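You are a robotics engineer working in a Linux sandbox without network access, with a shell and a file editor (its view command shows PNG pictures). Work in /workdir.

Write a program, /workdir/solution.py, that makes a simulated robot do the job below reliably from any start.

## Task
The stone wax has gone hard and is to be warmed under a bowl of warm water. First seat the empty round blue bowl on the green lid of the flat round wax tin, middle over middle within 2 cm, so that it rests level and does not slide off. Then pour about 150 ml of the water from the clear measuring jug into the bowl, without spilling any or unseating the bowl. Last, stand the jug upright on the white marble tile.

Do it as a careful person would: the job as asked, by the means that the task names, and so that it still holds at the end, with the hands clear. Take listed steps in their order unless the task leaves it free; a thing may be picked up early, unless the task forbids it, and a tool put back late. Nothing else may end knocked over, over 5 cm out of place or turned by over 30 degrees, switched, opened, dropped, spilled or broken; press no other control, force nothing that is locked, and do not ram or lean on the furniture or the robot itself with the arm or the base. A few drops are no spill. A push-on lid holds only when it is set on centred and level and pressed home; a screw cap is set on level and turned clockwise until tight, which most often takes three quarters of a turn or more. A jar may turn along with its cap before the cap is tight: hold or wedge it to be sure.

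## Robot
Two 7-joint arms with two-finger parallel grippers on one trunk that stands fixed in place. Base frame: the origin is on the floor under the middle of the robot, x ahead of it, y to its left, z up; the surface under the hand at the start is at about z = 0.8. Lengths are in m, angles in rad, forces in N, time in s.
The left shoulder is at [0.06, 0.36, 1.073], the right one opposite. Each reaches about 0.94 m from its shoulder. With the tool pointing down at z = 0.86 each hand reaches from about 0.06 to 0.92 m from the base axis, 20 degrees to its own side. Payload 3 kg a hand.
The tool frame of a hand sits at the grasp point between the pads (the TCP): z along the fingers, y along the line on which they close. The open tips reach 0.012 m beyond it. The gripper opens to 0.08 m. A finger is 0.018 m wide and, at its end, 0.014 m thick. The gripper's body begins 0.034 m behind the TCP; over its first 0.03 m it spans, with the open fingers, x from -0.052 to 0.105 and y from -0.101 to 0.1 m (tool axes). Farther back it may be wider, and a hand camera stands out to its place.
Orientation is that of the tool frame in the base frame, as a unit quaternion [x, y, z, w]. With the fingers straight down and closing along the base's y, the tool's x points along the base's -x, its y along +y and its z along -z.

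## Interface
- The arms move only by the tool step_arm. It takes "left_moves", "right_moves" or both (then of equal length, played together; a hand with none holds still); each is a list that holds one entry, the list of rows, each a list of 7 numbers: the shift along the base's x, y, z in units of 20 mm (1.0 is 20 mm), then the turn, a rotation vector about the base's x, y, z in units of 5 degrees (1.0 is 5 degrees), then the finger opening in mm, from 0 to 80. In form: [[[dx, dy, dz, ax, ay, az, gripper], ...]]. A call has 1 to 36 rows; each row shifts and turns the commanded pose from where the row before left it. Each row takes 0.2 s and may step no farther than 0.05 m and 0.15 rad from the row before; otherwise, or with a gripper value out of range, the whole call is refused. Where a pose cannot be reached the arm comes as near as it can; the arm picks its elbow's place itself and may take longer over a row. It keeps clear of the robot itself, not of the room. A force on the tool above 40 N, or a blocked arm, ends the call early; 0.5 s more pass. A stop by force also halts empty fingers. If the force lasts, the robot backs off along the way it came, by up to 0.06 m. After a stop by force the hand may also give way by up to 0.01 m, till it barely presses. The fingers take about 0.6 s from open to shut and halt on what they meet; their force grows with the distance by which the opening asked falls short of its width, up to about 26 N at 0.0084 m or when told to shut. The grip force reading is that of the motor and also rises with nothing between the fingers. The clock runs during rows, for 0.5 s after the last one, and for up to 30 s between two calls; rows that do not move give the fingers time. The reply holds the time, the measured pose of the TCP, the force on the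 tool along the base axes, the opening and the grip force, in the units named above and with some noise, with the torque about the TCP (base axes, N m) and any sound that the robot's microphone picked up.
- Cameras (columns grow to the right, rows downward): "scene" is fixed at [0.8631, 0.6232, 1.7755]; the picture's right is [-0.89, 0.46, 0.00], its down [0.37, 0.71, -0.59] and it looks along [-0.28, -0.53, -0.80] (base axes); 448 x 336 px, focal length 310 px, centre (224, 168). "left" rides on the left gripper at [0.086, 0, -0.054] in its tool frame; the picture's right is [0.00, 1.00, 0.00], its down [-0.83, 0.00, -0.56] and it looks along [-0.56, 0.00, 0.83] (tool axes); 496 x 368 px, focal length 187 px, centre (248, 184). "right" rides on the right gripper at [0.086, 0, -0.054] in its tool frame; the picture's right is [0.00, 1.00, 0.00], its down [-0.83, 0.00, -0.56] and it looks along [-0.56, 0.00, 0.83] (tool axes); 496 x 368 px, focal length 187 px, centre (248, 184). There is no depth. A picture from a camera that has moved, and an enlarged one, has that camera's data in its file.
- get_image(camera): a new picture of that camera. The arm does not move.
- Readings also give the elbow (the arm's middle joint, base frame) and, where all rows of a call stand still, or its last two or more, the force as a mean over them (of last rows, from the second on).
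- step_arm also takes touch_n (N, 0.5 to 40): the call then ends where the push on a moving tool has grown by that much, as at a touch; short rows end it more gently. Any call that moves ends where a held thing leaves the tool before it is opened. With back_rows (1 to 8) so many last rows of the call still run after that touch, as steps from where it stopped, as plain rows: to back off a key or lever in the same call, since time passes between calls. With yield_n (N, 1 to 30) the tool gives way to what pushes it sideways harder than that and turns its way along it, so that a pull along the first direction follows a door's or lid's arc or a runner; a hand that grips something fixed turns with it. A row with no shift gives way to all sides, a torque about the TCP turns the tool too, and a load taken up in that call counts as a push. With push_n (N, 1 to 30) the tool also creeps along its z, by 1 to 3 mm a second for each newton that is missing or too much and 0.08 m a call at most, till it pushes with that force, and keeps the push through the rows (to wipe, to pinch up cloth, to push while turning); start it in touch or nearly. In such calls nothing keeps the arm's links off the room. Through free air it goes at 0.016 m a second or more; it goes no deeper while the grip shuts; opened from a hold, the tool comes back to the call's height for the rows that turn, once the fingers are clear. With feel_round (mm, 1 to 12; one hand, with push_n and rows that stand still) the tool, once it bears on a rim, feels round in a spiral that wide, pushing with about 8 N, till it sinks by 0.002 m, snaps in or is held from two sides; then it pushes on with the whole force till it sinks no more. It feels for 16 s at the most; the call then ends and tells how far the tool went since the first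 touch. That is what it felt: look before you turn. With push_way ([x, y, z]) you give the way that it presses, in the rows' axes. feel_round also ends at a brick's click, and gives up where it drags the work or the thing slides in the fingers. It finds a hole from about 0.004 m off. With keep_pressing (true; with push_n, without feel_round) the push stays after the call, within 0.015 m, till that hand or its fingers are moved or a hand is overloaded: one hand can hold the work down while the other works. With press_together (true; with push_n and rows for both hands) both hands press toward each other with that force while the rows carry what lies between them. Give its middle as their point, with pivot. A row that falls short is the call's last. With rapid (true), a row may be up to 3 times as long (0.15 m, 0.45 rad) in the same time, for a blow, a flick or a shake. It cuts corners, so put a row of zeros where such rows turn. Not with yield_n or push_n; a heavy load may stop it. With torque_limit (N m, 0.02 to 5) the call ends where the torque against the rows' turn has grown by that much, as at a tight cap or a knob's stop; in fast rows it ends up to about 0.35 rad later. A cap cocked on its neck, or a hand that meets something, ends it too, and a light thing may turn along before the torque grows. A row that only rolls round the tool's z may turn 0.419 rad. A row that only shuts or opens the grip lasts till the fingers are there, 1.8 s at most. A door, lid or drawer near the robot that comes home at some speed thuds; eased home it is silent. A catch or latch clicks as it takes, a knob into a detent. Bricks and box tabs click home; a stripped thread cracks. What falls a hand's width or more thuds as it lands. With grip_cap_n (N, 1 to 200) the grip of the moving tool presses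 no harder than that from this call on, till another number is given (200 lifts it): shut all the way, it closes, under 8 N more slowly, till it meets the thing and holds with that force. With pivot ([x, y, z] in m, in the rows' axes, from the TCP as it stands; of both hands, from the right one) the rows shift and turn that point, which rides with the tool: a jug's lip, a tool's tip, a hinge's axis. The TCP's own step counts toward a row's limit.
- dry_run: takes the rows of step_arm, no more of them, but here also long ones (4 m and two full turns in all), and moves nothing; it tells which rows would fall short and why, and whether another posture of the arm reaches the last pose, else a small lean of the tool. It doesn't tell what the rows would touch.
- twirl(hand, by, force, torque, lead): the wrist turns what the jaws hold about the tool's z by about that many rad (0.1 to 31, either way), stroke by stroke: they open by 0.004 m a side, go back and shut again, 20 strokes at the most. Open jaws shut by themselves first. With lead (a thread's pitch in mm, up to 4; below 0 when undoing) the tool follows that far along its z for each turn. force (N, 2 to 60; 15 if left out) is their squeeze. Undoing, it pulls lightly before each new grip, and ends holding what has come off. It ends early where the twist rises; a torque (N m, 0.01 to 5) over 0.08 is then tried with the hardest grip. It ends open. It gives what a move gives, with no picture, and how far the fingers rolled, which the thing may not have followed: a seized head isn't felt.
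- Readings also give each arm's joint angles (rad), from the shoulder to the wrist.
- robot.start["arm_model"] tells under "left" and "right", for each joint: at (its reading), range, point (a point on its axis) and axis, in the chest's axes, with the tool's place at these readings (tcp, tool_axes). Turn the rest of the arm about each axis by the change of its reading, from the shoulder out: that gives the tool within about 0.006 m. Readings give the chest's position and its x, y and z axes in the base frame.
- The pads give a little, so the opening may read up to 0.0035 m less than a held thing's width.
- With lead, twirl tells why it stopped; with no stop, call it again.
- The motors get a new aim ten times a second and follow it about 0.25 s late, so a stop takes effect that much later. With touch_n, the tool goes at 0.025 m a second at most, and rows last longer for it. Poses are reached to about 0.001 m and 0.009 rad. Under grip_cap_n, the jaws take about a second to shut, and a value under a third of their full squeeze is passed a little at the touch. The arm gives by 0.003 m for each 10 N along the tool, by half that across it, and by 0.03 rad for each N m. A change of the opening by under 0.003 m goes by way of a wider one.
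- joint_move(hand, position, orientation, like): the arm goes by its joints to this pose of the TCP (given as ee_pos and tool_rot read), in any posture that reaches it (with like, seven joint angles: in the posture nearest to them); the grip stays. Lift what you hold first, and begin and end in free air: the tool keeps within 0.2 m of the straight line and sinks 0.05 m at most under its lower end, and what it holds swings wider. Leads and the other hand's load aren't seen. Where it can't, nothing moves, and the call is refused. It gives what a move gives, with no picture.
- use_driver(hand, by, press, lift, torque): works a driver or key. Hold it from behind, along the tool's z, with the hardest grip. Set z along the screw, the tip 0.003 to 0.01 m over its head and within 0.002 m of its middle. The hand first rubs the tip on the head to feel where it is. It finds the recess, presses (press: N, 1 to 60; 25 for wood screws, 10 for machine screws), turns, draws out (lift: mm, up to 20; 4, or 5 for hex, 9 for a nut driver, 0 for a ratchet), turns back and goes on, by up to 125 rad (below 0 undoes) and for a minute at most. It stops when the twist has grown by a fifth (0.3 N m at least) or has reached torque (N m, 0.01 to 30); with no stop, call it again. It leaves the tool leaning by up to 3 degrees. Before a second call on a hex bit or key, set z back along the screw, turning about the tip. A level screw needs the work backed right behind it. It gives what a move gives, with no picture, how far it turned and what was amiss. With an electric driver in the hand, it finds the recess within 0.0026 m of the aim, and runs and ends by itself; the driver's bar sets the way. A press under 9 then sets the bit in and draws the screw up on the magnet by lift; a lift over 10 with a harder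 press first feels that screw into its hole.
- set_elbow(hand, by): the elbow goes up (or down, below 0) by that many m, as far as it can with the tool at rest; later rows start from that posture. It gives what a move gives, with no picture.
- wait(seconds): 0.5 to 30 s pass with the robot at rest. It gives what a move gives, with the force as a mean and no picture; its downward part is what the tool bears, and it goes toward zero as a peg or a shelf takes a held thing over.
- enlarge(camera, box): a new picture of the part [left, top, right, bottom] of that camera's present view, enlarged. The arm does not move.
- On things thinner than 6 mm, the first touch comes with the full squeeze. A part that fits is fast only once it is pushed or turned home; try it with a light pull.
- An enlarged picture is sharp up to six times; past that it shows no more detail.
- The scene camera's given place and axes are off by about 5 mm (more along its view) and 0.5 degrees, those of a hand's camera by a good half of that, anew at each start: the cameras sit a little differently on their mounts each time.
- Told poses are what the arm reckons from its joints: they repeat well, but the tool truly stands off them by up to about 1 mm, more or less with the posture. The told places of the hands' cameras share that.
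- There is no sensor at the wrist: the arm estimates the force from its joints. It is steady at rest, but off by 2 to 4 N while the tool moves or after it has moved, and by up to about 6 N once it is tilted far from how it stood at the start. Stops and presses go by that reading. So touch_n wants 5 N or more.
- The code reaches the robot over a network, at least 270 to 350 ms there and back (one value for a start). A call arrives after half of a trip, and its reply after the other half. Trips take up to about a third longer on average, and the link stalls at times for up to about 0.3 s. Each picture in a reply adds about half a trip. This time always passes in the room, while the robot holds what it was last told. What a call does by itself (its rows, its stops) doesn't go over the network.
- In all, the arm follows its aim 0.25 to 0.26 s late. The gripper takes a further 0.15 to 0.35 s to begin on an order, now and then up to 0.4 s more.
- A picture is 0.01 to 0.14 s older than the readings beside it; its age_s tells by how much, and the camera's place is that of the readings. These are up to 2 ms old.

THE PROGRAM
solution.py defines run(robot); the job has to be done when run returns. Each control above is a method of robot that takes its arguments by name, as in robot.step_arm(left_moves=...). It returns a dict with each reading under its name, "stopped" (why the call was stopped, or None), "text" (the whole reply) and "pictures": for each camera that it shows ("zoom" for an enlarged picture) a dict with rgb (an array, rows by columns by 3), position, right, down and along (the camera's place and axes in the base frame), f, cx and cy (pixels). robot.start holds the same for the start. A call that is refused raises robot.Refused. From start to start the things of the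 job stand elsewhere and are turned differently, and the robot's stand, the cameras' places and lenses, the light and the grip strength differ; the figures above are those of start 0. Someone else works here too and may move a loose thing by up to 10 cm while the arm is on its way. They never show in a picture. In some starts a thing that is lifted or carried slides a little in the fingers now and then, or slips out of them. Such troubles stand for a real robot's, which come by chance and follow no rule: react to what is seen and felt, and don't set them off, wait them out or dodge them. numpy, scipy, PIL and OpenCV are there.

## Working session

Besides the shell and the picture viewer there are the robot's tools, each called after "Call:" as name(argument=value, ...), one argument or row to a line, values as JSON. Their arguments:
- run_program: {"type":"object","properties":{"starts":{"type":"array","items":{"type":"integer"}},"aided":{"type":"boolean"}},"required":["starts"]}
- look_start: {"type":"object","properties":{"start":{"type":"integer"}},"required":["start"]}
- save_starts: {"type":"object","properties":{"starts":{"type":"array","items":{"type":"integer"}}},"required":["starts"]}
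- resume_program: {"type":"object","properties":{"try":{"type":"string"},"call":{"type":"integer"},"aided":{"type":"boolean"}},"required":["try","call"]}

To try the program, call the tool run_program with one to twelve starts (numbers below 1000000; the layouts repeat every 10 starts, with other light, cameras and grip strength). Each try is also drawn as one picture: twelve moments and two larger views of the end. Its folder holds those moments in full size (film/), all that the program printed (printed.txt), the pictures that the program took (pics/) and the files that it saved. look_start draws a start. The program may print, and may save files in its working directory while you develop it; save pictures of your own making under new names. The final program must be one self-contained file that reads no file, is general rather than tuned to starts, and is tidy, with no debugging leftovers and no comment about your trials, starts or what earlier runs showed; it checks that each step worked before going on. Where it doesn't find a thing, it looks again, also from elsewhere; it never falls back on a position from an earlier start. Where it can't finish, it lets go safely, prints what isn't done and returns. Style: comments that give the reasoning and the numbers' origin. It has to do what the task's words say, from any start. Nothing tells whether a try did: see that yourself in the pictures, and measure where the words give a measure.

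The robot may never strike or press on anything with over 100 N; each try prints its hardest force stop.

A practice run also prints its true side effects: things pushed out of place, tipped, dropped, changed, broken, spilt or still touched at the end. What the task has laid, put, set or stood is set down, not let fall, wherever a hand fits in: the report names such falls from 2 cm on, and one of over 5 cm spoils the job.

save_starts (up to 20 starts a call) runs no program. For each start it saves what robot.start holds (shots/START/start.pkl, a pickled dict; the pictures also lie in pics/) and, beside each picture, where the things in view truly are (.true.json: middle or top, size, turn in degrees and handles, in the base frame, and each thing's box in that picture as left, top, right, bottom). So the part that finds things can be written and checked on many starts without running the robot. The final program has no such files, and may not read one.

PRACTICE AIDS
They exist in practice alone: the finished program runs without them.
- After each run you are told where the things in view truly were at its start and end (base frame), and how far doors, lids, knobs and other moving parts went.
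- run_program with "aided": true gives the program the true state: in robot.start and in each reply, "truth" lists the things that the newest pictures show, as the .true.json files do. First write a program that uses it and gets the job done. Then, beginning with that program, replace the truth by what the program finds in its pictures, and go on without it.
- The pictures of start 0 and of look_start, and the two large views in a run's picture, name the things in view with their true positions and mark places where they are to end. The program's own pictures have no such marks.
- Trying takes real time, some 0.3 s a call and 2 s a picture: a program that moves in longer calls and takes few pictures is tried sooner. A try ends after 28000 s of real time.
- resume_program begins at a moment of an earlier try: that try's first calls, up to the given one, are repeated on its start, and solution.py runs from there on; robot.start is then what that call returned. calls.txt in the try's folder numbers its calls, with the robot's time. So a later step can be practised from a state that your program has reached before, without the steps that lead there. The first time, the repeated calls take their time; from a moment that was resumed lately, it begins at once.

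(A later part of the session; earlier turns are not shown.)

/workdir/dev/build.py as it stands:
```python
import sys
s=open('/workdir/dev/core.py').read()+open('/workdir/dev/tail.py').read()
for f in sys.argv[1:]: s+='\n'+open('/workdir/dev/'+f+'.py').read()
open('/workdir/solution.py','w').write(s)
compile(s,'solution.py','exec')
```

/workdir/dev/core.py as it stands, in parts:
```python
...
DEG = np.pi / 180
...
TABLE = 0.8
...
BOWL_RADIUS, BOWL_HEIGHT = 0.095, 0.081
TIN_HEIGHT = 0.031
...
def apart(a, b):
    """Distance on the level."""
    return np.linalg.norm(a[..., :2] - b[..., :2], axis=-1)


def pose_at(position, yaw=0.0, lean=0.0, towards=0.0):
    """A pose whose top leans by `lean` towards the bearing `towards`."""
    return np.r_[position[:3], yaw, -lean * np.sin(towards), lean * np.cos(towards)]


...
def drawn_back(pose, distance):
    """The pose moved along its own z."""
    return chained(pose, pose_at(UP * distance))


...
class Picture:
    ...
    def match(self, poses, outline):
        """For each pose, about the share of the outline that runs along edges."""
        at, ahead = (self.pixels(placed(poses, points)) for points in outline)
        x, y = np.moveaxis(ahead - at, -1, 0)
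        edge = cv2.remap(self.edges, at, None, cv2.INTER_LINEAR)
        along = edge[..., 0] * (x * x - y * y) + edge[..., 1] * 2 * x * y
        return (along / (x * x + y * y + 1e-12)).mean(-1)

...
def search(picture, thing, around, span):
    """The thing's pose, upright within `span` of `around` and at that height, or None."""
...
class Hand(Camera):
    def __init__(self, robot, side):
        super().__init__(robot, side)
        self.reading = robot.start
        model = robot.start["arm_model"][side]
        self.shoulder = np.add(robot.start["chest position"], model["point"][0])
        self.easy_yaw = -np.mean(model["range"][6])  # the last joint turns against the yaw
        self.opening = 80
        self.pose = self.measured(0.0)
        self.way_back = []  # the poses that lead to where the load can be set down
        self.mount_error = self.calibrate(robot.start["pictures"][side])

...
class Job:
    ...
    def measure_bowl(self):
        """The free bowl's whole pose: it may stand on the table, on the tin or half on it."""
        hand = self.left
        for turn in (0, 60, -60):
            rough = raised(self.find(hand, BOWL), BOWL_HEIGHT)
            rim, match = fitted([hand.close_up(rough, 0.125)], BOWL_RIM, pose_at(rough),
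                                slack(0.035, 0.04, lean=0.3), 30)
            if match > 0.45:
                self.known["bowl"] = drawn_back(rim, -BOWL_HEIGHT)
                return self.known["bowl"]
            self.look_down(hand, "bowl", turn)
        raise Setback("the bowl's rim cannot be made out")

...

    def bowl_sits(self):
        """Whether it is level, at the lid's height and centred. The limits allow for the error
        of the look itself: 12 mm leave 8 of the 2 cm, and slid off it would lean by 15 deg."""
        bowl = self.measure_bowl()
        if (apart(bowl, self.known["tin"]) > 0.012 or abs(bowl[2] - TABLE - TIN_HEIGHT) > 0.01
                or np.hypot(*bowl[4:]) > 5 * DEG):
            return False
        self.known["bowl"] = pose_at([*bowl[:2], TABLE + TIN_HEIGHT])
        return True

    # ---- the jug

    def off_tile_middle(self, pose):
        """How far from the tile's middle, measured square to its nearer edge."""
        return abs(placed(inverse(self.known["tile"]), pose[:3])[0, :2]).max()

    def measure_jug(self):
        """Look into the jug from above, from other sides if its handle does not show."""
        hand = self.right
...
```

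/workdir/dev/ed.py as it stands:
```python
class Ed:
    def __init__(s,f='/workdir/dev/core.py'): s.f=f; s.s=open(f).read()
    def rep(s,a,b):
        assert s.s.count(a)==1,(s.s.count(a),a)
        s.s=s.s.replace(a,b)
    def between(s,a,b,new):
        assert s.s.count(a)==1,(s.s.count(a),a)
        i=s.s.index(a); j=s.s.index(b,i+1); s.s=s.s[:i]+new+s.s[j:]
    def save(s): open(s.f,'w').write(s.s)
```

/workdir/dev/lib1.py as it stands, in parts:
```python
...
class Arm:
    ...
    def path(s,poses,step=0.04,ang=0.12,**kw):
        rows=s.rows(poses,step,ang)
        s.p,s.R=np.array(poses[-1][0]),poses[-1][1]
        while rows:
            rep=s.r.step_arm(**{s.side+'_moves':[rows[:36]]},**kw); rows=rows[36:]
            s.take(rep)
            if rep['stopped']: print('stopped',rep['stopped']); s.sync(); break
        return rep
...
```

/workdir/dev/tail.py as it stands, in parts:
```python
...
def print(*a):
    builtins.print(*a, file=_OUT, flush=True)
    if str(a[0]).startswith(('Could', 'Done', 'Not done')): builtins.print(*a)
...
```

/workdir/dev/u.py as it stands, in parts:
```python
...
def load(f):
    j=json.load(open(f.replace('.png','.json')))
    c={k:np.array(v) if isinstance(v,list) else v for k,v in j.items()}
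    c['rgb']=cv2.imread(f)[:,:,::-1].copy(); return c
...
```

Call:
run_program(
  starts=[60,61,62,63,64,65,66,67,68,69],
  aided=true,
)

```text
start 60: the program ran to its end; ended at 464 s after 170 calls; force stops 0; side effects: none; picture: runs/017_start60/film.png
truly, at the start (base frame, m): water bowl middle [0.681, 0.431, 0.84], turned 85.0 degrees; wax tin lid middle [0.653, 0.05, 0.825], turned -90.0 degrees; measuring jug middle [0.617, -0.45, 0.872], turned -19.0 degrees; marble floor tile middle [0.821, -0.174, 0.804], turned 153.0 degrees; stone wax tin middle [0.653, 0.05, 0.814], turned -90.0 degrees
truly, at the end (base frame, m): water bowl middle [0.614, 0.502, 0.84], turned 104.0 degrees; wax tin lid middle [0.653, 0.05, 0.825], turned -90.0 degrees; measuring jug middle [0.617, -0.45, 0.872], turned -19.0 degrees; marble floor tile middle [0.821, -0.174, 0.804], turned 153.0 degrees; stone wax tin middle [0.653, 0.05, 0.814], turned -90.0 degrees; left bench drawer middle [0.689, 0.262, 0.682], slid to 0.0 (shut 0.0, open 0.36)
truly, parts that move: left bench drawer slides from 0 (shut) to 360 (open) mm: 0 at the start, 0 to 0 on the way, 0 at the end
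Could not seat the bowl: the left hand did not arrive: out of reach.
Could not seat the bowl: the left hand lost its load.
Could not seat the bowl: the left hand did not arrive: out of reach.
Could not seat the bowl: the left hand did not arrive: out of reach.
Could not seat the bowl: the left hand did not arrive: out of reach.
Could not seat the bowl: the left hand did not arrive: out of reach.
Could not seat the bowl: the left hand did not arrive: out of reach.
Could not seat the bowl: the left hand did not arrive: out of reach.
Not done: seat the bowl, pour the water, stand the jug.

start 61: the program ran to its end; ended at 499 s after 177 calls; force stops 0; side effects: none; picture: runs/017_start61/film.png
truly, at the start (base frame, m): water bowl middle [0.656, 0.454, 0.84], turned 10.0 degrees; wax tin lid middle [0.65, 0.124, 0.825], turned -90.0 degrees; measuring jug middle [0.515, -0.345, 0.872], turned -42.0 degrees; marble floor tile middle [0.825, -0.367, 0.804], turned 99.0 degrees; stone wax tin middle [0.65, 0.124, 0.814], turned -90.0 degrees
truly, at the end (base frame, m): water bowl middle [0.64, 0.496, 0.84], turned 52.0 degrees; wax tin lid middle [0.65, 0.124, 0.825], turned -90.0 degrees; measuring jug middle [0.515, -0.345, 0.872], turned -42.0 degrees; marble floor tile middle [0.825, -0.367, 0.804], turned 99.0 degrees; stone wax tin middle [0.65, 0.124, 0.814], turned -90.0 degrees; left bench drawer middle [0.639, 0.212, 0.682], slid to 0.0 (shut 0.0, open 0.36)
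truly, parts that move: left bench drawer slides from 0 (shut) to 360 (open) mm: 0 at the start, 0 to 0 on the way, 0 at the end
Could not seat the bowl: the left hand did not arrive: out of reach.
Could not seat the bowl: the left hand did not arrive: out of reach.
Could not seat the bowl: the left hand did not arrive: out of reach.
Could not seat the bowl: the left hand did not arrive: out of reach.
Could not seat the bowl: the left hand did not arrive: out of reach.
Could not seat the bowl: the left hand did not arrive: out of reach.
Could not seat the bowl: the left hand did not arrive: out of reach.
Could not seat the bowl: the left hand did not arrive: out of reach.
Not done: seat the bowl, pour the water, stand the jug.

start 62: the program ran to its end; ended at 458 s after 171 calls; force stops 0; side effects: none; picture: runs/017_start62/film.png
truly, at the start (base frame, m): water bowl middle [0.751, 0.366, 0.84], turned 124.0 degrees; wax tin lid middle [0.707, 0.0, 0.825], turned -90.0 degrees; measuring jug middle [0.616, -0.327, 0.872], turned -81.0 degrees; marble floor tile middle [0.89, -0.389, 0.804], turned -31.0 degrees; stone wax tin middle [0.707, 0.0, 0.814], turned -90.0 degrees
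truly, at the end (base frame, m): water bowl middle [0.765, 0.368, 0.84], turned 126.0 degrees; wax tin lid middle [0.707, 0.0, 0.825], turned -90.0 degrees; measuring jug middle [0.616, -0.327, 0.872], turned -81.0 degrees; marble floor tile middle [0.89, -0.389, 0.804], turned -31.0 degrees; stone wax tin middle [0.707, 0.0, 0.814], turned -90.0 degrees; left bench drawer middle [0.739, 0.212, 0.682], slid to 0.0 (shut 0.0, open 0.36)
truly, parts that move: left bench drawer slides from 0 (shut) to 360 (open) mm: 0 at the start, 0 to 0 on the way, 0 at the end
Could not seat the bowl: the left hand did not arrive: out of reach.
Could not seat the bowl: the left hand did not arrive: out of reach.
Could not seat the bowl: the left hand did not arrive: out of reach.
Could not seat the bowl: the left hand did not arrive: out of reach.
Could not seat the bowl: the left hand did not arrive: out of reach.
Could not seat the bowl: the left hand lost its load.
Could not seat the bowl: the left hand did not arrive: out of reach.
Could not seat the bowl: the left hand did not arrive: out of reach.
Not done: seat the bowl, pour the water, stand the jug.

start 63: the program ran to its end; ended at 447 s after 172 calls; force stops 0; side effects: none; picture: runs/017_start63/film.png
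truly, at the start (base frame, m): water bowl middle [0.828, 0.35, 0.84], turned -124.0 degrees; wax tin lid middle [0.7, -0.048, 0.825], turned -90.0 degrees; measuring jug middle [0.565, -0.452, 0.872], turned -28.0 degrees; marble floor tile middle [0.928, -0.322, 0.804], turned 163.0 degrees; stone wax tin middle [0.7, -0.048, 0.814], turned -90.0 degrees
truly, at the end (base frame, m): water bowl middle [0.72, 0.407, 0.84], turned -8.0 degrees; wax tin lid middle [0.7, -0.048, 0.825], turned -90.0 degrees; measuring jug middle [0.565, -0.452, 0.872], turned -28.0 degrees; marble floor tile middle [0.928, -0.322, 0.804], turned 163.0 degrees; stone wax tin middle [0.7, -0.048, 0.814], turned -90.0 degrees; left bench drawer middle [0.689, 0.212, 0.682], slid to 0.0 (shut 0.0, open 0.36); right bench drawer middle [0.689, -0.313, 0.682], slid to 0.0 (shut 0.0, open 0.36)
truly, parts that move: left bench drawer slides from 0 (shut) to 360 (open) mm: 0 at the start, 0 to 0 on the way, 0 at the end; right bench drawer slides from 0 (shut) to 360 (open) mm: 0 at the start, 0 to 0 on the way, 0 at the end
Could not seat the bowl: the left hand lost its load.
Could not seat the bowl: the left hand did not arrive: out of reach.
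Could not seat the bowl: the left hand did not arrive: out of reach.
Could not seat the bowl: the left hand did not arrive: out of reach.
Could not seat the bowl: the left hand did not arrive: out of reach.
Could not seat the bowl: the left hand did not arrive: out of reach.
Could not seat the bowl: the left hand did not arrive: out of reach.
Could not seat the bowl: the left hand did not arrive: out of reach.
Not done: seat the bowl, pour the water, stand the jug.

start 64: the program ran to its end; ended at 464 s after 168 calls; force stops 0; side effects: none; picture: runs/017_start64/film.png
truly, at the start (base frame, m): water bowl middle [0.841, 0.284, 0.84], turned 16.0 degrees; wax tin lid middle [0.706, 0.0, 0.825], turned -90.0 degrees; measuring jug middle [0.651, -0.296, 0.872], turned 6.0 degrees; marble floor tile middle [0.899, -0.223, 0.804], turned -170.0 degrees
truly, at the end (base frame, m): water bowl middle [0.902, 0.249, 0.84], turned 160.0 degrees; wax tin lid middle [0.706, 0.0, 0.825], turned -90.0 degrees; measuring jug middle [0.651, -0.296, 0.872], turned 6.0 degrees; marble floor tile middle [0.899, -0.223, 0.804], turned -170.0 degrees; stone wax tin middle [0.706, 0.0, 0.814], turned -90.0 degrees; left bench drawer middle [0.739, 0.212, 0.682], slid to 0.0 (shut 0.0, open 0.36); wipe on the roll middle [1.053, 0.041, 0.908], its own corners [[1.1, 0.02, 0.801], [1.102, 0.021, 1.012], [1.062, 0.092, 1.015], [1.066, 0.093, 0.803]], 3% lying open; wipe on the roll middle [1.079, 0.074, 0.906], its own corners [[1.013, 0.078, 0.8], [1.01, 0.101, 1.011], [1.102, 0.022, 1.012], [1.101, 0.02, 0.801]], 5% lying open; started roll of wipes middle [1.07, 0.05, 0.91], turned -90.0 degrees; sponge middle [1.13, 0.19, 0.816]
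truly, parts that move: left bench drawer slides from 0 (shut) to 360 (open) mm: 0 at the start, 0 to 0 on the way, 0 at the end
Could not seat the bowl: the left hand did not arrive: out of reach.
Could not seat the bowl: the left fingers did not close on the wall.
Could not seat the bowl: the left hand did not arrive: out of reach.
Could not seat the bowl: the left hand did not arrive: out of reach.
Could not seat the bowl: the left hand did not arrive: out of reach.
Could not seat the bowl: the left hand did not arrive: out of reach.
Could not seat the bowl: the left hand did not arrive: out of reach.
Could not seat the bowl: the left hand did not arrive: out of reach.
Not done: seat the bowl, pour the water, stand the jug.

start 65: the program ran to its end; ended at 121 s after 70 calls; force stops 0; side effects: none; picture: runs/017_start65/film.png
truly, at the start (base frame, m): water bowl middle [0.551, 0.305, 0.84], turned 170.0 degrees; wax tin lid middle [0.65, -0.131, 0.825], turned -90.0 degrees; measuring jug middle [0.512, -0.534, 0.872], turned -152.0 degrees; marble floor tile middle [0.845, -0.502, 0.804], turned -77.0 degrees; stone wax tin middle [0.65, -0.131, 0.814], turned -90.0 degrees
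truly, at the end (base frame, m): water bowl middle [0.651, -0.132, 0.872], turned 104.0 degrees; measuring jug middle [0.84, -0.507, 0.881], turned -160.0 degrees; marble floor tile middle [0.845, -0.502, 0.804], turned -77.0 degrees; funnel middle [0.8, -0.75, 0.862], turned -30.0 degrees; refill bottle cap middle [1.1, -0.42, 1.018], turned -100.0 degrees; stone cleaner refill bottle middle [1.1, -0.42, 0.911], turned -100.0 degrees; stone wax tin middle [0.65, -0.131, 0.814], turned -90.0 degrees
truly, parts that move: left bench drawer slides from 0 (shut) to 360 (open) mm: 0 at the start, 0 to 0 on the way, 0 at the end; right bench drawer slides from 0 (shut) to 360 (open) mm: 0 at the start, 0 to 0 on the way, 0 at the end
Done: the bowl sits on the tin with about 150 ml, the jug on the tile.

start 66: the program ran to its end; ended at 496 s after 173 calls; force stops 0; side effects: none; picture: runs/017_start66/film.png
truly, at the start (base frame, m): water bowl middle [0.693, 0.369, 0.84], turned 35.0 degrees; wax tin lid middle [0.732, 0.0, 0.825], turned -90.0 degrees; measuring jug middle [0.605, -0.484, 0.872], turned -71.0 degrees; marble floor tile middle [0.936, -0.199, 0.804], turned 68.0 degrees; stone wax tin middle [0.732, 0.0, 0.814], turned -90.0 degrees; wipe on the roll middle [0.953, 0.041, 0.908], its own corners [[1.0, 0.02, 0.801], [1.002, 0.021, 1.012], [0.962, 0.092, 1.015], [0.966, 0.092, 0.803]], 3% lying open; started roll of wipes middle [0.97, 0.05, 0.91], turned -90.0 degrees; wipe on the roll middle [0.979, 0.074, 0.906], its own corners [[0.913, 0.078, 0.8], [0.91, 0.101, 1.011], [1.002, 0.022, 1.012], [1.001, 0.02, 0.801]], 5% lying open
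truly, at the end (base frame, m): water bowl middle [0.668, 0.373, 0.84], turned 40.0 degrees; wax tin lid middle [0.732, 0.0, 0.825], turned -90.0 degrees; measuring jug middle [0.605, -0.484, 0.872], turned -71.0 degrees; marble floor tile middle [0.936, -0.199, 0.804], turned 68.0 degrees; stone wax tin middle [0.732, 0.0, 0.814], turned -90.0 degrees; left bench drawer middle [0.639, 0.212, 0.682], slid to 0.0 (shut 0.0, open 0.36)
truly, parts that move: left bench drawer slides from 0 (shut) to 360 (open) mm: 0 at the start, 0 to 0 on the way, 0 at the end
Could not seat the bowl: the left hand did not arrive: out of reach.
Could not seat the bowl: the left hand did not arrive: out of reach.
Could not seat the bowl: the left hand did not arrive: out of reach.
Could not seat the bowl: the left hand did not arrive: out of reach.
Could not seat the bowl: the left hand did not arrive: out of reach.
Could not seat the bowl: the left hand did not arrive: out of reach.
Could not seat the bowl: the left hand did not arrive: out of reach.
Could not seat the bowl: the left hand did not arrive: out of reach.
Not done: seat the bowl, pour the water, stand the jug.

start 67: the program ran to its end; ended at 512 s after 181 calls; force stops 0; side effects: none; picture: runs/017_start67/film.png
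truly, at the start (base frame, m): water bowl middle [0.721, 0.274, 0.84], turned 120.0 degrees; wax tin lid middle [0.655, 0.05, 0.825], turned -90.0 degrees; measuring jug middle [0.642, -0.346, 0.872], turned 19.0 degrees; marble floor tile middle [0.902, -0.287, 0.804], turned 139.0 degrees; stone wax tin middle [0.655, 0.05, 0.814], turned -90.0 degrees
truly, at the end (base frame, m): water bowl middle [0.706, 0.247, 0.84], turned 106.0 degrees; wax tin lid middle [0.655, 0.05, 0.825], turned -90.0 degrees; measuring jug middle [0.642, -0.346, 0.872], turned 19.0 degrees; marble floor tile middle [0.902, -0.287, 0.804], turned 139.0 degrees; stone wax tin middle [0.655, 0.05, 0.814], turned -90.0 degrees; left bench drawer middle [0.739, 0.262, 0.682], slid to 0.0 (shut 0.0, open 0.36)
truly, parts that move: left bench drawer slides from 0 (shut) to 360 (open) mm: 0 at the start, 0 to 0 on the way, 0 at the end
Could not seat the bowl: the left hand did not arrive: out of reach.
Could not seat the bowl: the left hand did not arrive: out of reach.
Could not seat the bowl: the left hand did not arrive: out of reach.
Could not seat the bowl: the left hand did not arrive: out of reach.
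Could not seat the bowl: the left hand did not arrive: out of reach.
Could not seat the bowl: the left hand did not arrive: out of reach.
Could not seat the bowl: the left hand did not arrive: out of reach.
Could not seat the bowl: the left hand did not arrive: out of reach.
Not done: seat the bowl, pour the water, stand the jug.

start 68: the program ran to its end; ended at 525 s after 181 calls; force stops 0; side effects: none; picture: runs/017_start68/film.png
truly, at the start (base frame, m): water bowl middle [0.707, 0.17, 0.84], turned 48.0 degrees; wax tin lid middle [0.715, -0.05, 0.825], turned -90.0 degrees; measuring jug middle [0.56, -0.255, 0.872], turned 108.0 degrees; marble floor tile middle [0.804, -0.444, 0.804], turned -47.0 degrees; stone wax tin middle [0.715, -0.05, 0.814], turned -90.0 degrees
truly, at the end (base frame, m): water bowl middle [0.694, 0.18, 0.84], turned 49.0 degrees; wax tin lid middle [0.715, -0.05, 0.825], turned -90.0 degrees; measuring jug middle [0.56, -0.255, 0.872], turned 108.0 degrees; marble floor tile middle [0.804, -0.444, 0.804], turned -47.0 degrees; stone wax tin middle [0.715, -0.05, 0.814], turned -90.0 degrees; left bench drawer middle [0.639, 0.162, 0.682], slid to 0.0 (shut 0.0, open 0.36); wipe on the roll middle [0.953, -0.009, 0.908], its own corners [[1.0, -0.03, 0.801], [1.002, -0.029, 1.012], [0.962, 0.042, 1.015], [0.966, 0.043, 0.803]], 3% lying open; wipe on the roll middle [0.979, 0.024, 0.906], its own corners [[0.913, 0.028, 0.8], [0.91, 0.051, 1.011], [1.002, -0.028, 1.012], [1.001, -0.03, 0.801]], 5% lying open; started roll of wipes middle [0.97, 0.0, 0.91], turned -90.0 degrees
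truly, parts that move: left bench drawer slides from 0 (shut) to 360 (open) mm: 0 at the start, 0 to 0 on the way, 0 at the end
Could not seat the bowl: the left hand did not arrive: out of reach.
Could not seat the bowl: the left hand did not arrive: out of reach.
Could not seat the bowl: the left hand did not arrive: out of reach.
Could not seat the bowl: the left hand did not arrive: out of reach.
Could not seat the bowl: the left hand did not arrive: out of reach.
Could not seat the bowl: the left hand did not arrive: out of reach.
Could not seat the bowl: the left hand did not arrive: out of reach.
Could not seat the bowl: the left hand did not arrive: out of reach.
Not done: seat the bowl, pour the water, stand the jug.

start 69: the program ran to its end; ended at 500 s after 173 calls; force stops 0; side effects: none; picture: runs/017_start69/film.png
truly, at the start (base frame, m): water bowl middle [0.79, 0.457, 0.84], turned 165.0 degrees; wax tin lid middle [0.695, 0.0, 0.825], turned -90.0 degrees; measuring jug middle [0.611, -0.17, 0.872], turned 95.0 degrees; marble floor tile middle [0.887, -0.172, 0.804], turned 152.0 degrees; stone wax tin middle [0.695, 0.0, 0.814], turned -90.0 degrees
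truly, at the end (base frame, m): water bowl middle [0.764, 0.471, 0.84], turned 176.0 degrees; wax tin lid middle [0.695, 0.0, 0.825], turned -90.0 degrees; measuring jug middle [0.611, -0.17, 0.872], turned 95.0 degrees; marble floor tile middle [0.887, -0.172, 0.804], turned 152.0 degrees; stone wax tin middle [0.695, 0.0, 0.814], turned -90.0 degrees; scrubbing brush middle [0.992, 0.592, 0.845], turned -89.0 degrees; left bench drawer middle [0.639, 0.212, 0.682], slid to 0.0 (shut 0.0, open 0.36); blue caddy middle [1.065, 0.52, 0.863], turned -89.0 degrees
truly, parts that move: left bench drawer slides from 0 (shut) to 360 (open) mm: 0 at the start, 0 to 0 on the way, 0 at the end
Could not seat the bowl: the left hand did not arrive: out of reach.
Could not seat the bowl: the left hand did not arrive: out of reach.
Could not seat the bowl: the left hand did not arrive: out of reach.
Could not seat the bowl: the left hand did not arrive: out of reach.
Could not seat the bowl: the left hand did not arrive: out of reach.
Could not seat the bowl: the left hand did not arrive: out of reach.
Could not seat the bowl: the left hand did not arrive: out of reach.
Could not seat the bowl: the left hand did not arrive: out of reach.
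Not done: seat the bowl, pour the water, stand the jug.
```

```bash
cd /workdir; sed -n 8,48p runs/017_start62/out.txt | cut -c1-170; grep -B3 -A3 "lost its" runs/017_start6[023]/out.txt | cut -c1-220
```

```text
#4 t4.9 > seat_the_bowl 
#5 t4.9 glance right tin [0.7083 0.0048 0.8   ] lean 0.0 | err mm [1.3 4.8 0. ] yaw -40 true tilt 0.0 (m 0.87)
   #7 t9.5 right rows 10 [ 0.4909 -0.0741  1.0005] F [-0.2 -0.1  1. ] w 0.0799 q7 0.532 
#7 t9.5 > take_bowl 
   #8 t14.0 left rows 18 [0.6459 0.3675 0.9362] F [-0.8 -0.3  0.1] w 0.0299 q7 -1.611 
#9 t14.0 glance left bowl [0.7526 0.3669 0.8   ] lean 0.0 | err mm [1.6 0.9 0. ] yaw 21 true tilt 0.0 (m 0.78)
#10 t14.0 measure_bowl [0.7512 0.3669 0.8016] lean 0.2 | err mm [0.2 0.9 1.6] yaw -124 true tilt 0.0 (m 0.82)
#10 t14.0 > pinch left
   #11 t16.7 left rows 3 [0.6513 0.3664 0.9085] F [-0.9 -0.2  1.1] w 0.0299 q7 -1.618 
   #12 t20.3 left rows 14 [0.6657 0.3662 0.8558] F [-2.   0.6  2.1] w 0.0299 q7 -1.632 
   #13 t22.0 left rows 2 [0.6657 0.3662 0.8563] F [-1.   2.   2.9] w 0.0036 q7 -1.634 
   #14 t24.1 left rows 6 [0.6655 0.3659 0.905 ] F [ 0.8  0.8 -2. ] w 0.0036 q7 -1.611 
   #15 t30.5 left rows 28 [0.6527 0.3191 0.905 ] F [0.5 1.  0. ] w 0.0036 q7 -0.072 
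   #16 t36.9 left rows 28 [0.6396 0.2715 0.9057] F [-0.3  0.1  0.8] w 0.0036 q7 1.518 
   #17 t41.3 left rows 28 [0.6324 0.246  0.9058] F [-1.1  0.2 -1.7] w 0.0036 q7 2.07 
Could not seat the bowl: the left hand did not arrive: out of reach.
#17 t41.3 > let_go left
   #18 t49.1 left rows 35 [0.6487 0.3058 0.9072] F [-1.7 -1.6  3.7] w 0.0036 q7 -0.133 
   #19 t57.0 left rows 35 [0.6651 0.3647 0.9056] F [-0.6 -0.3 -1. ] w 0.0029 q7 -2.37 
   #20 t60.8 left rows 26 [0.6655 0.3656 0.8599] F [ 0.8 -0.4  0.2] w 0.0029 q7 -2.424 stopped in row 14 (left hand): the force on the tool changed by as much as was aske
   #21 t62.0 left rows 14 [0.6655 0.3651 0.86  ] F [-1.3  1.4  1.7] w 0.0029 q7 -2.41 stopped in row 2 (left hand): the force on the tool changed by as much as was asked;
#21 t62.0 > release left
   #22 t63.6 left rows 2 [0.6656 0.3651 0.86  ] F [-2.1  0.4  0.9] w 0.0299 q7 -2.403 
   #23 t65.8 left rows 7 [0.6476 0.3645 0.9276] F [-2.4  0.7  0.8] w 0.0299 q7 -2.372 
   #24 t68.3 left rows 8 [0.6479 0.3652 1.014 ] F [-2.2  0.4 -0.2] w 0.0299 q7 -2.307 
#24 t68.3 > let_go right
   #25 t69.8 right rows 3 [ 0.4913 -0.0745  1.0152] F [-0.3 -0.4  0.9] w 0.0799 q7 0.457 
#25 t69.8 > seat_the_bowl 
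#26 t69.8 glance right tin [0.7092 0.0016 0.8   ] lean 0.0 | err mm [2.2 1.6 0. ] yaw -71 true tilt 0.0 (m 0.80)
   #28 t72.4 right rows 3 [ 0.4922 -0.0769  1.0002] F [ 0.2 -0.3  1.5] w 0.0799 q7 0.517 
#28 t72.4 > take_bowl 
   #29 t74.3 left rows 5 [0.6435 0.3654 0.9368] F [0.5 0.9 1.3] w 0.0299 q7 -2.374 
#30 t74.3 glance left bowl [0.7504 0.3598 0.8016] lean 0.0 | err mm [0.4 0.8 1.6] yaw 26 true tilt 0.0 (m 0.78)
#31 t74.3 measure_bowl [0.7495 0.3598 0.802 ] lean 0.5 | err mm [-0.5  0.8  2. ] yaw -117 true tilt 0.0 (m 0.80)
#31 t74.3 > pinch left
   #32 t77.1 left rows 3 [0.649  0.3591 0.9081] F [-2.1  0.5  0.6] w 0.0299 q7 -2.389 
   #33 t80.7 left rows 14 [0.6627 0.3595 0.855 ] F [-0.8 -0.2  0.4] w 0.0299 q7 -2.414 
   #34 t82.5 left rows 2 [0.6625 0.3597 0.8553] F [-1.1  1.7  2.1] w 0.0029 q7 -2.417 
   #35 t84.6 left rows 6 [0.6627 0.3591 0.9048] F [-0.2  1.  -3.1] w 0.0029 q7 -2.374 
   #36 t91.0 left rows 28 [0.6523 0.3148 0.9046] F [-1.5  0.4 -2.4] w 0.0029 q7 -0.644 
   #37 t97.4 left rows 28 [0.642  0.2702 0.9047] F [ 0.5  1.6 -0.6] w 0.0029 q7 1.094 
runs/017_start60/out.txt-   #37 t87.6 left rows 2 [0.5472 0.4621 0.8539] F [-1.4  0.9  2.7] w 0.0043 q7 -2.522 
runs/017_start60/out.txt-   #38 t89.7 left rows 6 [0.5471 0.4619 0.9022] F [-0.9  1.9 -0.9] w 0.0041 q7 -2.477 
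runs/017_start60/out.txt-   #39 t92.8 left rows 27 [0.5502 0.4389 0.9026] F [-0.5  0.5  0.8] w 0.0 q7 -1.833 stopped in row 12 (left hand): the held thing left the tool; the commanded pose is now the
runs/017_start60/out.txt:Could not seat the bowl: the left hand lost its load.
runs/017_start60/out.txt-#39 t92.8 > let_go left
runs/017_start60/out.txt-#39 t92.8 > release left
runs/017_start60/out.txt-   #40 t94.5 left rows 2 [0.5502 0.4389 0.9026] F [-0.8  0.2  0.6] w 0.0299 q7 -1.833 
--
runs/017_start62/out.txt-   #118 t317.0 left rows 2 [0.6812 0.3517 0.8554] F [-0.3 -0.3  2.8] w 0.0029 q7 -2.386 
runs/017_start62/out.txt-   #119 t319.0 left rows 6 [0.6817 0.3511 0.9047] F [-1.9  0.1 -1.3] w 0.0029 q7 -2.358 
runs/017_start62/out.txt-   #120 t322.8 left rows 28 [0.6728 0.3318 0.9043] F [-1.9 -0.1  0.3] w 0.0 q7 -1.525 stopped in row 15 (left hand): the held thing left the tool; the commanded pose is now the
runs/017_start62/out.txt:Could not seat the bowl: the left hand lost its load.
runs/017_start62/out.txt-#120 t322.8 > let_go left
runs/017_start62/out.txt-#120 t322.8 > release left
runs/017_start62/out.txt-   #121 t324.5 left rows 2 [0.6727 0.3317 0.9042] F [-1.3  0.5  1.1] w 0.0299 q7 -1.525 
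--
runs/017_start63/out.txt-   #13 t22.1 left rows 2 [0.7435 0.3518 0.8498] F [-0.7 -1.2  1.2] w 0.0027 q7 -1.573 
runs/017_start63/out.txt-   #14 t24.1 left rows 6 [0.7432 0.3515 0.8991] F [-1.   1.8 -2.2] w 0.0027 q7 -1.588 
runs/017_start63/out.txt-   #15 t27.4 left rows 28 [0.7282 0.3294 0.9005] F [-1.   0.7 -0.9] w 0.0 q7 -1.025 stopped in row 13 (left hand): the held thing left the tool; the commanded pose is now the
runs/017_start63/out.txt:Could not seat the bowl: the left hand lost its load.
runs/017_start63/out.txt-#15 t27.4 > let_go left
runs/017_start63/out.txt-#15 t27.4 > release left
runs/017_start63/out.txt-   #16 t29.0 left rows 2 [0.7277 0.329  0.9004] F [-0.6  0.6 -0.8] w 0.03 q7 -1.023 
```

```bash
cd /workdir; python -c "
import pickle;d=pickle.load(open('shots/0/start.pkl','rb'));print(d['arm_model']['left']['range'],d['arm_model']['right']['range'],d['arm_model']['left']['at'])"; grep -h measure_bowl runs/017_start6*/out.txt | awk '{print}' | cut -d' ' -f4- | sed 's/.*lean/lean/' | python -c "
import sys,re,numpy as np
A=[]
for l in sys.stdin:
    m=re.match(r'lean (\S+) \| err mm \[(.*)\] yaw.*tilt (\S+) \(m (\S+)\)',l)
    if m: A.append([float(m[1]),*map(float,m[2].split()),float(m[3]),float(m[4])])
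A=np.array(A);print(len(A),A.mean(0),A.std(0),A.min(0),A.max(0))"; grep -v "^   #" runs/017_start65/out.txt | cut -c1-170 | tail -32; grep -B8 "did not close" runs/017_start64/out.txt | cut -c1-170
```

```text
[[-2.86234, 2.86234], [-1.72788, 1.72788], [-2.86234, 2.86234], [0.10472, 3.03687], [-2.86234, 2.86234], [-0.57596, 3.12414], [-3.64774, 2.07694]] [[-2.86234, 2.86234], [-1.72788, 1.72788], [-2.86234, 2.86234], [0.10472, 3.03687], [-2.86234, 2.86234], [-0.57596, 3.12414], [-3.64774, 2.07694]] [0.05131, -0.45291, 0.07645, 2.15548, 0.03281, 1.43867, 0.11484]
83 [ 0.81204819  0.78674699  0.33614458 -0.00240964  0.          0.82554217] [0.75336955 1.60201463 1.1354717  1.42963269 0.         0.04072396] [ 0.   -2.3  -5.1  -4.3   0.    0.65] [4.3  5.6  2.4  2.9  0.   0.94]
#22 t38.4 held_bowl pinch [-0.0836  0.0062  0.0538  4.6073 -0.0622 -0.2662] [ 0.6586 -0.1291  0.8506] lean 0.5 | err mm [4.6 1.9 3.6] yaw -170 true tilt 1.0 (m 0.64)
#26 t44.2 tin_stays True [ 0.655  -0.1297  0.8   ] lean 0.0 | err mm [5.  1.3 0. ] yaw -71 true tilt 0.0 (m 0.68)
#26 t44.2 > release left
#29 t48.7 tin_stays True [ 0.655  -0.1311  0.8   ] lean 0.0 | err mm [ 5.  -0.1  0. ] yaw -71 true tilt 0.0 (m 0.66)
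#30 t48.7 glance left bowl [ 0.6527 -0.1321  0.831 ] lean 0.0 | err mm [ 1.7 -0.1  0. ] yaw -34 true tilt 0.0 (m 0.75)
#31 t48.7 measure_bowl [ 0.6522 -0.1301  0.8333] lean 0.9 | err mm [1.2 1.9 2.3] yaw -104 true tilt 0.0 (m 0.76)
#31 t48.7 > pour_the_water 
#33 t55.1 > take_jug 
#36 t58.9 glance right jug [ 0.5244 -0.5277  0.8   ] lean 0.0 | err mm [1.4 0.4 0. ] yaw 133 true tilt 0.0 (m 0.69)
#37 t58.9 measure_jug [ 0.5248 -0.5281  0.8   ] lean 0.0 | err mm [1.7 0.1 0. ] yaw -1 true tilt 0.0 level 0.044 (m 0.78)
#40 t64.2 glance right jug [ 0.5256 -0.5287  0.8   ] lean 0.0 | err mm [ 2.5 -0.6  0. ] yaw 95 true tilt 0.0 (m 0.70)
#40 t64.2 > pinch right
#45 t71.6 water_in_hand [ 0.      0.0511 -0.0747] (m 0.81)
#49 t79.8 water_in_hand [-0.0002  0.0511 -0.0753] (m 0.84)
#50 t79.8 glance left bowl [ 0.651  -0.1316  0.831 ] lean 0.0 | err mm [0.  0.4 0. ] yaw 6 true tilt 0.0 (m 0.86)
#51 t79.8 measure_bowl [ 0.6522 -0.1327  0.8298] lean 0.4 | err mm [ 1.2 -0.7 -1.2] yaw -104 true tilt 0.0 (m 0.94)
   real pool 0.0
#52 t79.8 pool 0 ml; jug tilt told 0.0 true 1 centre err [0. 3. 0.] (m 0.95)
   real pool 0.0
#55 t91.7 pool 150 ml; jug tilt told 50.0 true 50 centre err [ 0.  2. -2.] (m 0.94)
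   real pool 0.0
#59 t101.4 pool 150 ml; jug tilt told 0.0 true 1 centre err [1. 3. 0.] (m 0.94)
#59 t101.4 > stand_the_jug 
#60 t101.4 place_on_tile [ 0.8551 -0.505 ] off 0.000 (m 0.94)
#63 t109.6 glance right tile [ 0.8434 -0.504   0.8   ] lean 0.0 | err mm [-1.6 -2.   0. ] yaw 90 true tilt 0.0 (m 0.61)
#63 t109.6 > set_jug_down 
#65 t114.3 > release right
#68 t118.2 glance right jug [ 0.8497 -0.5157  0.809 ] lean 0.0 | err mm [ -2. -13.   0.] yaw 88 true tilt 0.0 (m 0.48)
#69 t118.2 glance right tile [ 0.843  -0.5027  0.8   ] lean 0.0 | err mm [-2.  -0.7  0. ] yaw 91 true tilt 0.0 (m 0.82)
#69 t118.2 > let_go right
Done: the bowl sits on the tin with about 150 ml, the jug on the tile.
end t 121.3 cpu 5.785660153
#31 t75.5 measure_bowl [0.8412 0.2785 0.8012] lean 0.9 | err mm [1.2 1.5 1.2] yaw -12 true tilt 0.0 (m 0.80)
#31 t75.5 > pinch left
   #32 t78.4 left rows 3 [0.7429 0.2883 0.9087] F [-1.2 -0.6 -1.7] w 0.0298 q7 -2.262 
   #33 t82.1 left rows 14 [0.7553 0.287  0.8568] F [-1.1 -1.2  1.3] w 0.0299 q7 -2.258 
   #34 t84.0 left rows 2 [0.7555 0.2867 0.856 ] F [-0.6 -0.7  0. ] w 0.0 q7 -2.257 
#34 t84.0 > release left
   #35 t85.7 left rows 2 [0.7555 0.2867 0.8561] F [-0.4 -0.6  0.2] w 0.0301 q7 -2.258 
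   #36 t88.0 left rows 7 [0.7394 0.2884 0.9237] F [-0.3 -0.1 -1.5] w 0.0301 q7 -2.264 
Could not seat the bowl: the left fingers did not close on the wall.
```

```bash
cd /workdir
python - <<'E'
import sys; sys.path.insert(0,'dev')
from ed import Ed
e=Ed()
e.rep('''        self.easy_yaw = -np.mean(model["range"][6])  # the last joint turns against the yaw
''','''        # The middle of the last joint's range; the right arm is the left one's mirror image.
        self.easy_yaw = np.sign(self.shoulder[1]) * np.mean(model["range"][6])
''')
e.rep('''                self.known["bowl"] = drawn_back(rim, -BOWL_HEIGHT)
                return self.known["bowl"]
''','''                bowl = drawn_back(rim, -BOWL_HEIGHT)
                # The fit is good to 4 deg and 5 mm; half on the tin the bowl leans by 15 deg.
                if np.hypot(*bowl[4:]) < 6 * DEG:
                    floor = TABLE + TIN_HEIGHT * (bowl[2] > TABLE + TIN_HEIGHT / 2)
                    bowl = pose_at([*rim[:2], floor])
                self.known["bowl"] = bowl
                return bowl
''')
e.between('''    def bowl_sits(self):''','''    # ---- the jug''','''    def bowl_sits(self):
        """Level, up on the lid and centred: 12 mm leave 8 of the 2 cm for the look's error."""
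        bowl = self.measure_bowl()
        return (not bowl[4:].any() and bowl[2] > TABLE + TIN_HEIGHT / 2
                and apart(bowl, self.known["tin"]) < 0.012)

''')
e.save()
E
python dev/build.py nopour
cat > dev/sum.py <<'E'
import sys,re,glob,numpy as np
np.set_printoptions(precision=2,suppress=True,linewidth=200)
S={}
for pat in sys.argv[1:]:
  for f in sorted(glob.glob(f'/workdir/runs/{pat}*/out.txt')):
    for l in open(f):
        m=re.match(r'#\d+ t\S+ (glance \w+ \w+|measure_\w+|held_bowl|tin_stays) (.*)',l)
        if not m: continue
        e=re.search(r'err mm \[(.*?)\] yaw (\S+).*\(m (\S+)\)',m[2])
        if e is None or 'False' in m[2]: print(f[14:-8],l[:150].strip()); continue
        v=[*map(float,e[1].split()),float(e[3]),float(e[2]) if 'measure_jug' in m[1] else 0]
        if np.hypot(*v[:2])>(15 if 'glance' in m[1] else 7): print(f[14:-8],l[:190].strip())
        S.setdefault(m[1],[]).append(v)
for k,A in S.items():
    A=np.array(A); print(f'{k:20s}',len(A),'mean',A.mean(0)[:3],'max',abs(A).max(0)[[0,1,2,4]],'match',A[:,3].min(),np.median(A[:,3]).round(2))
E
```

```text
(no output)
```

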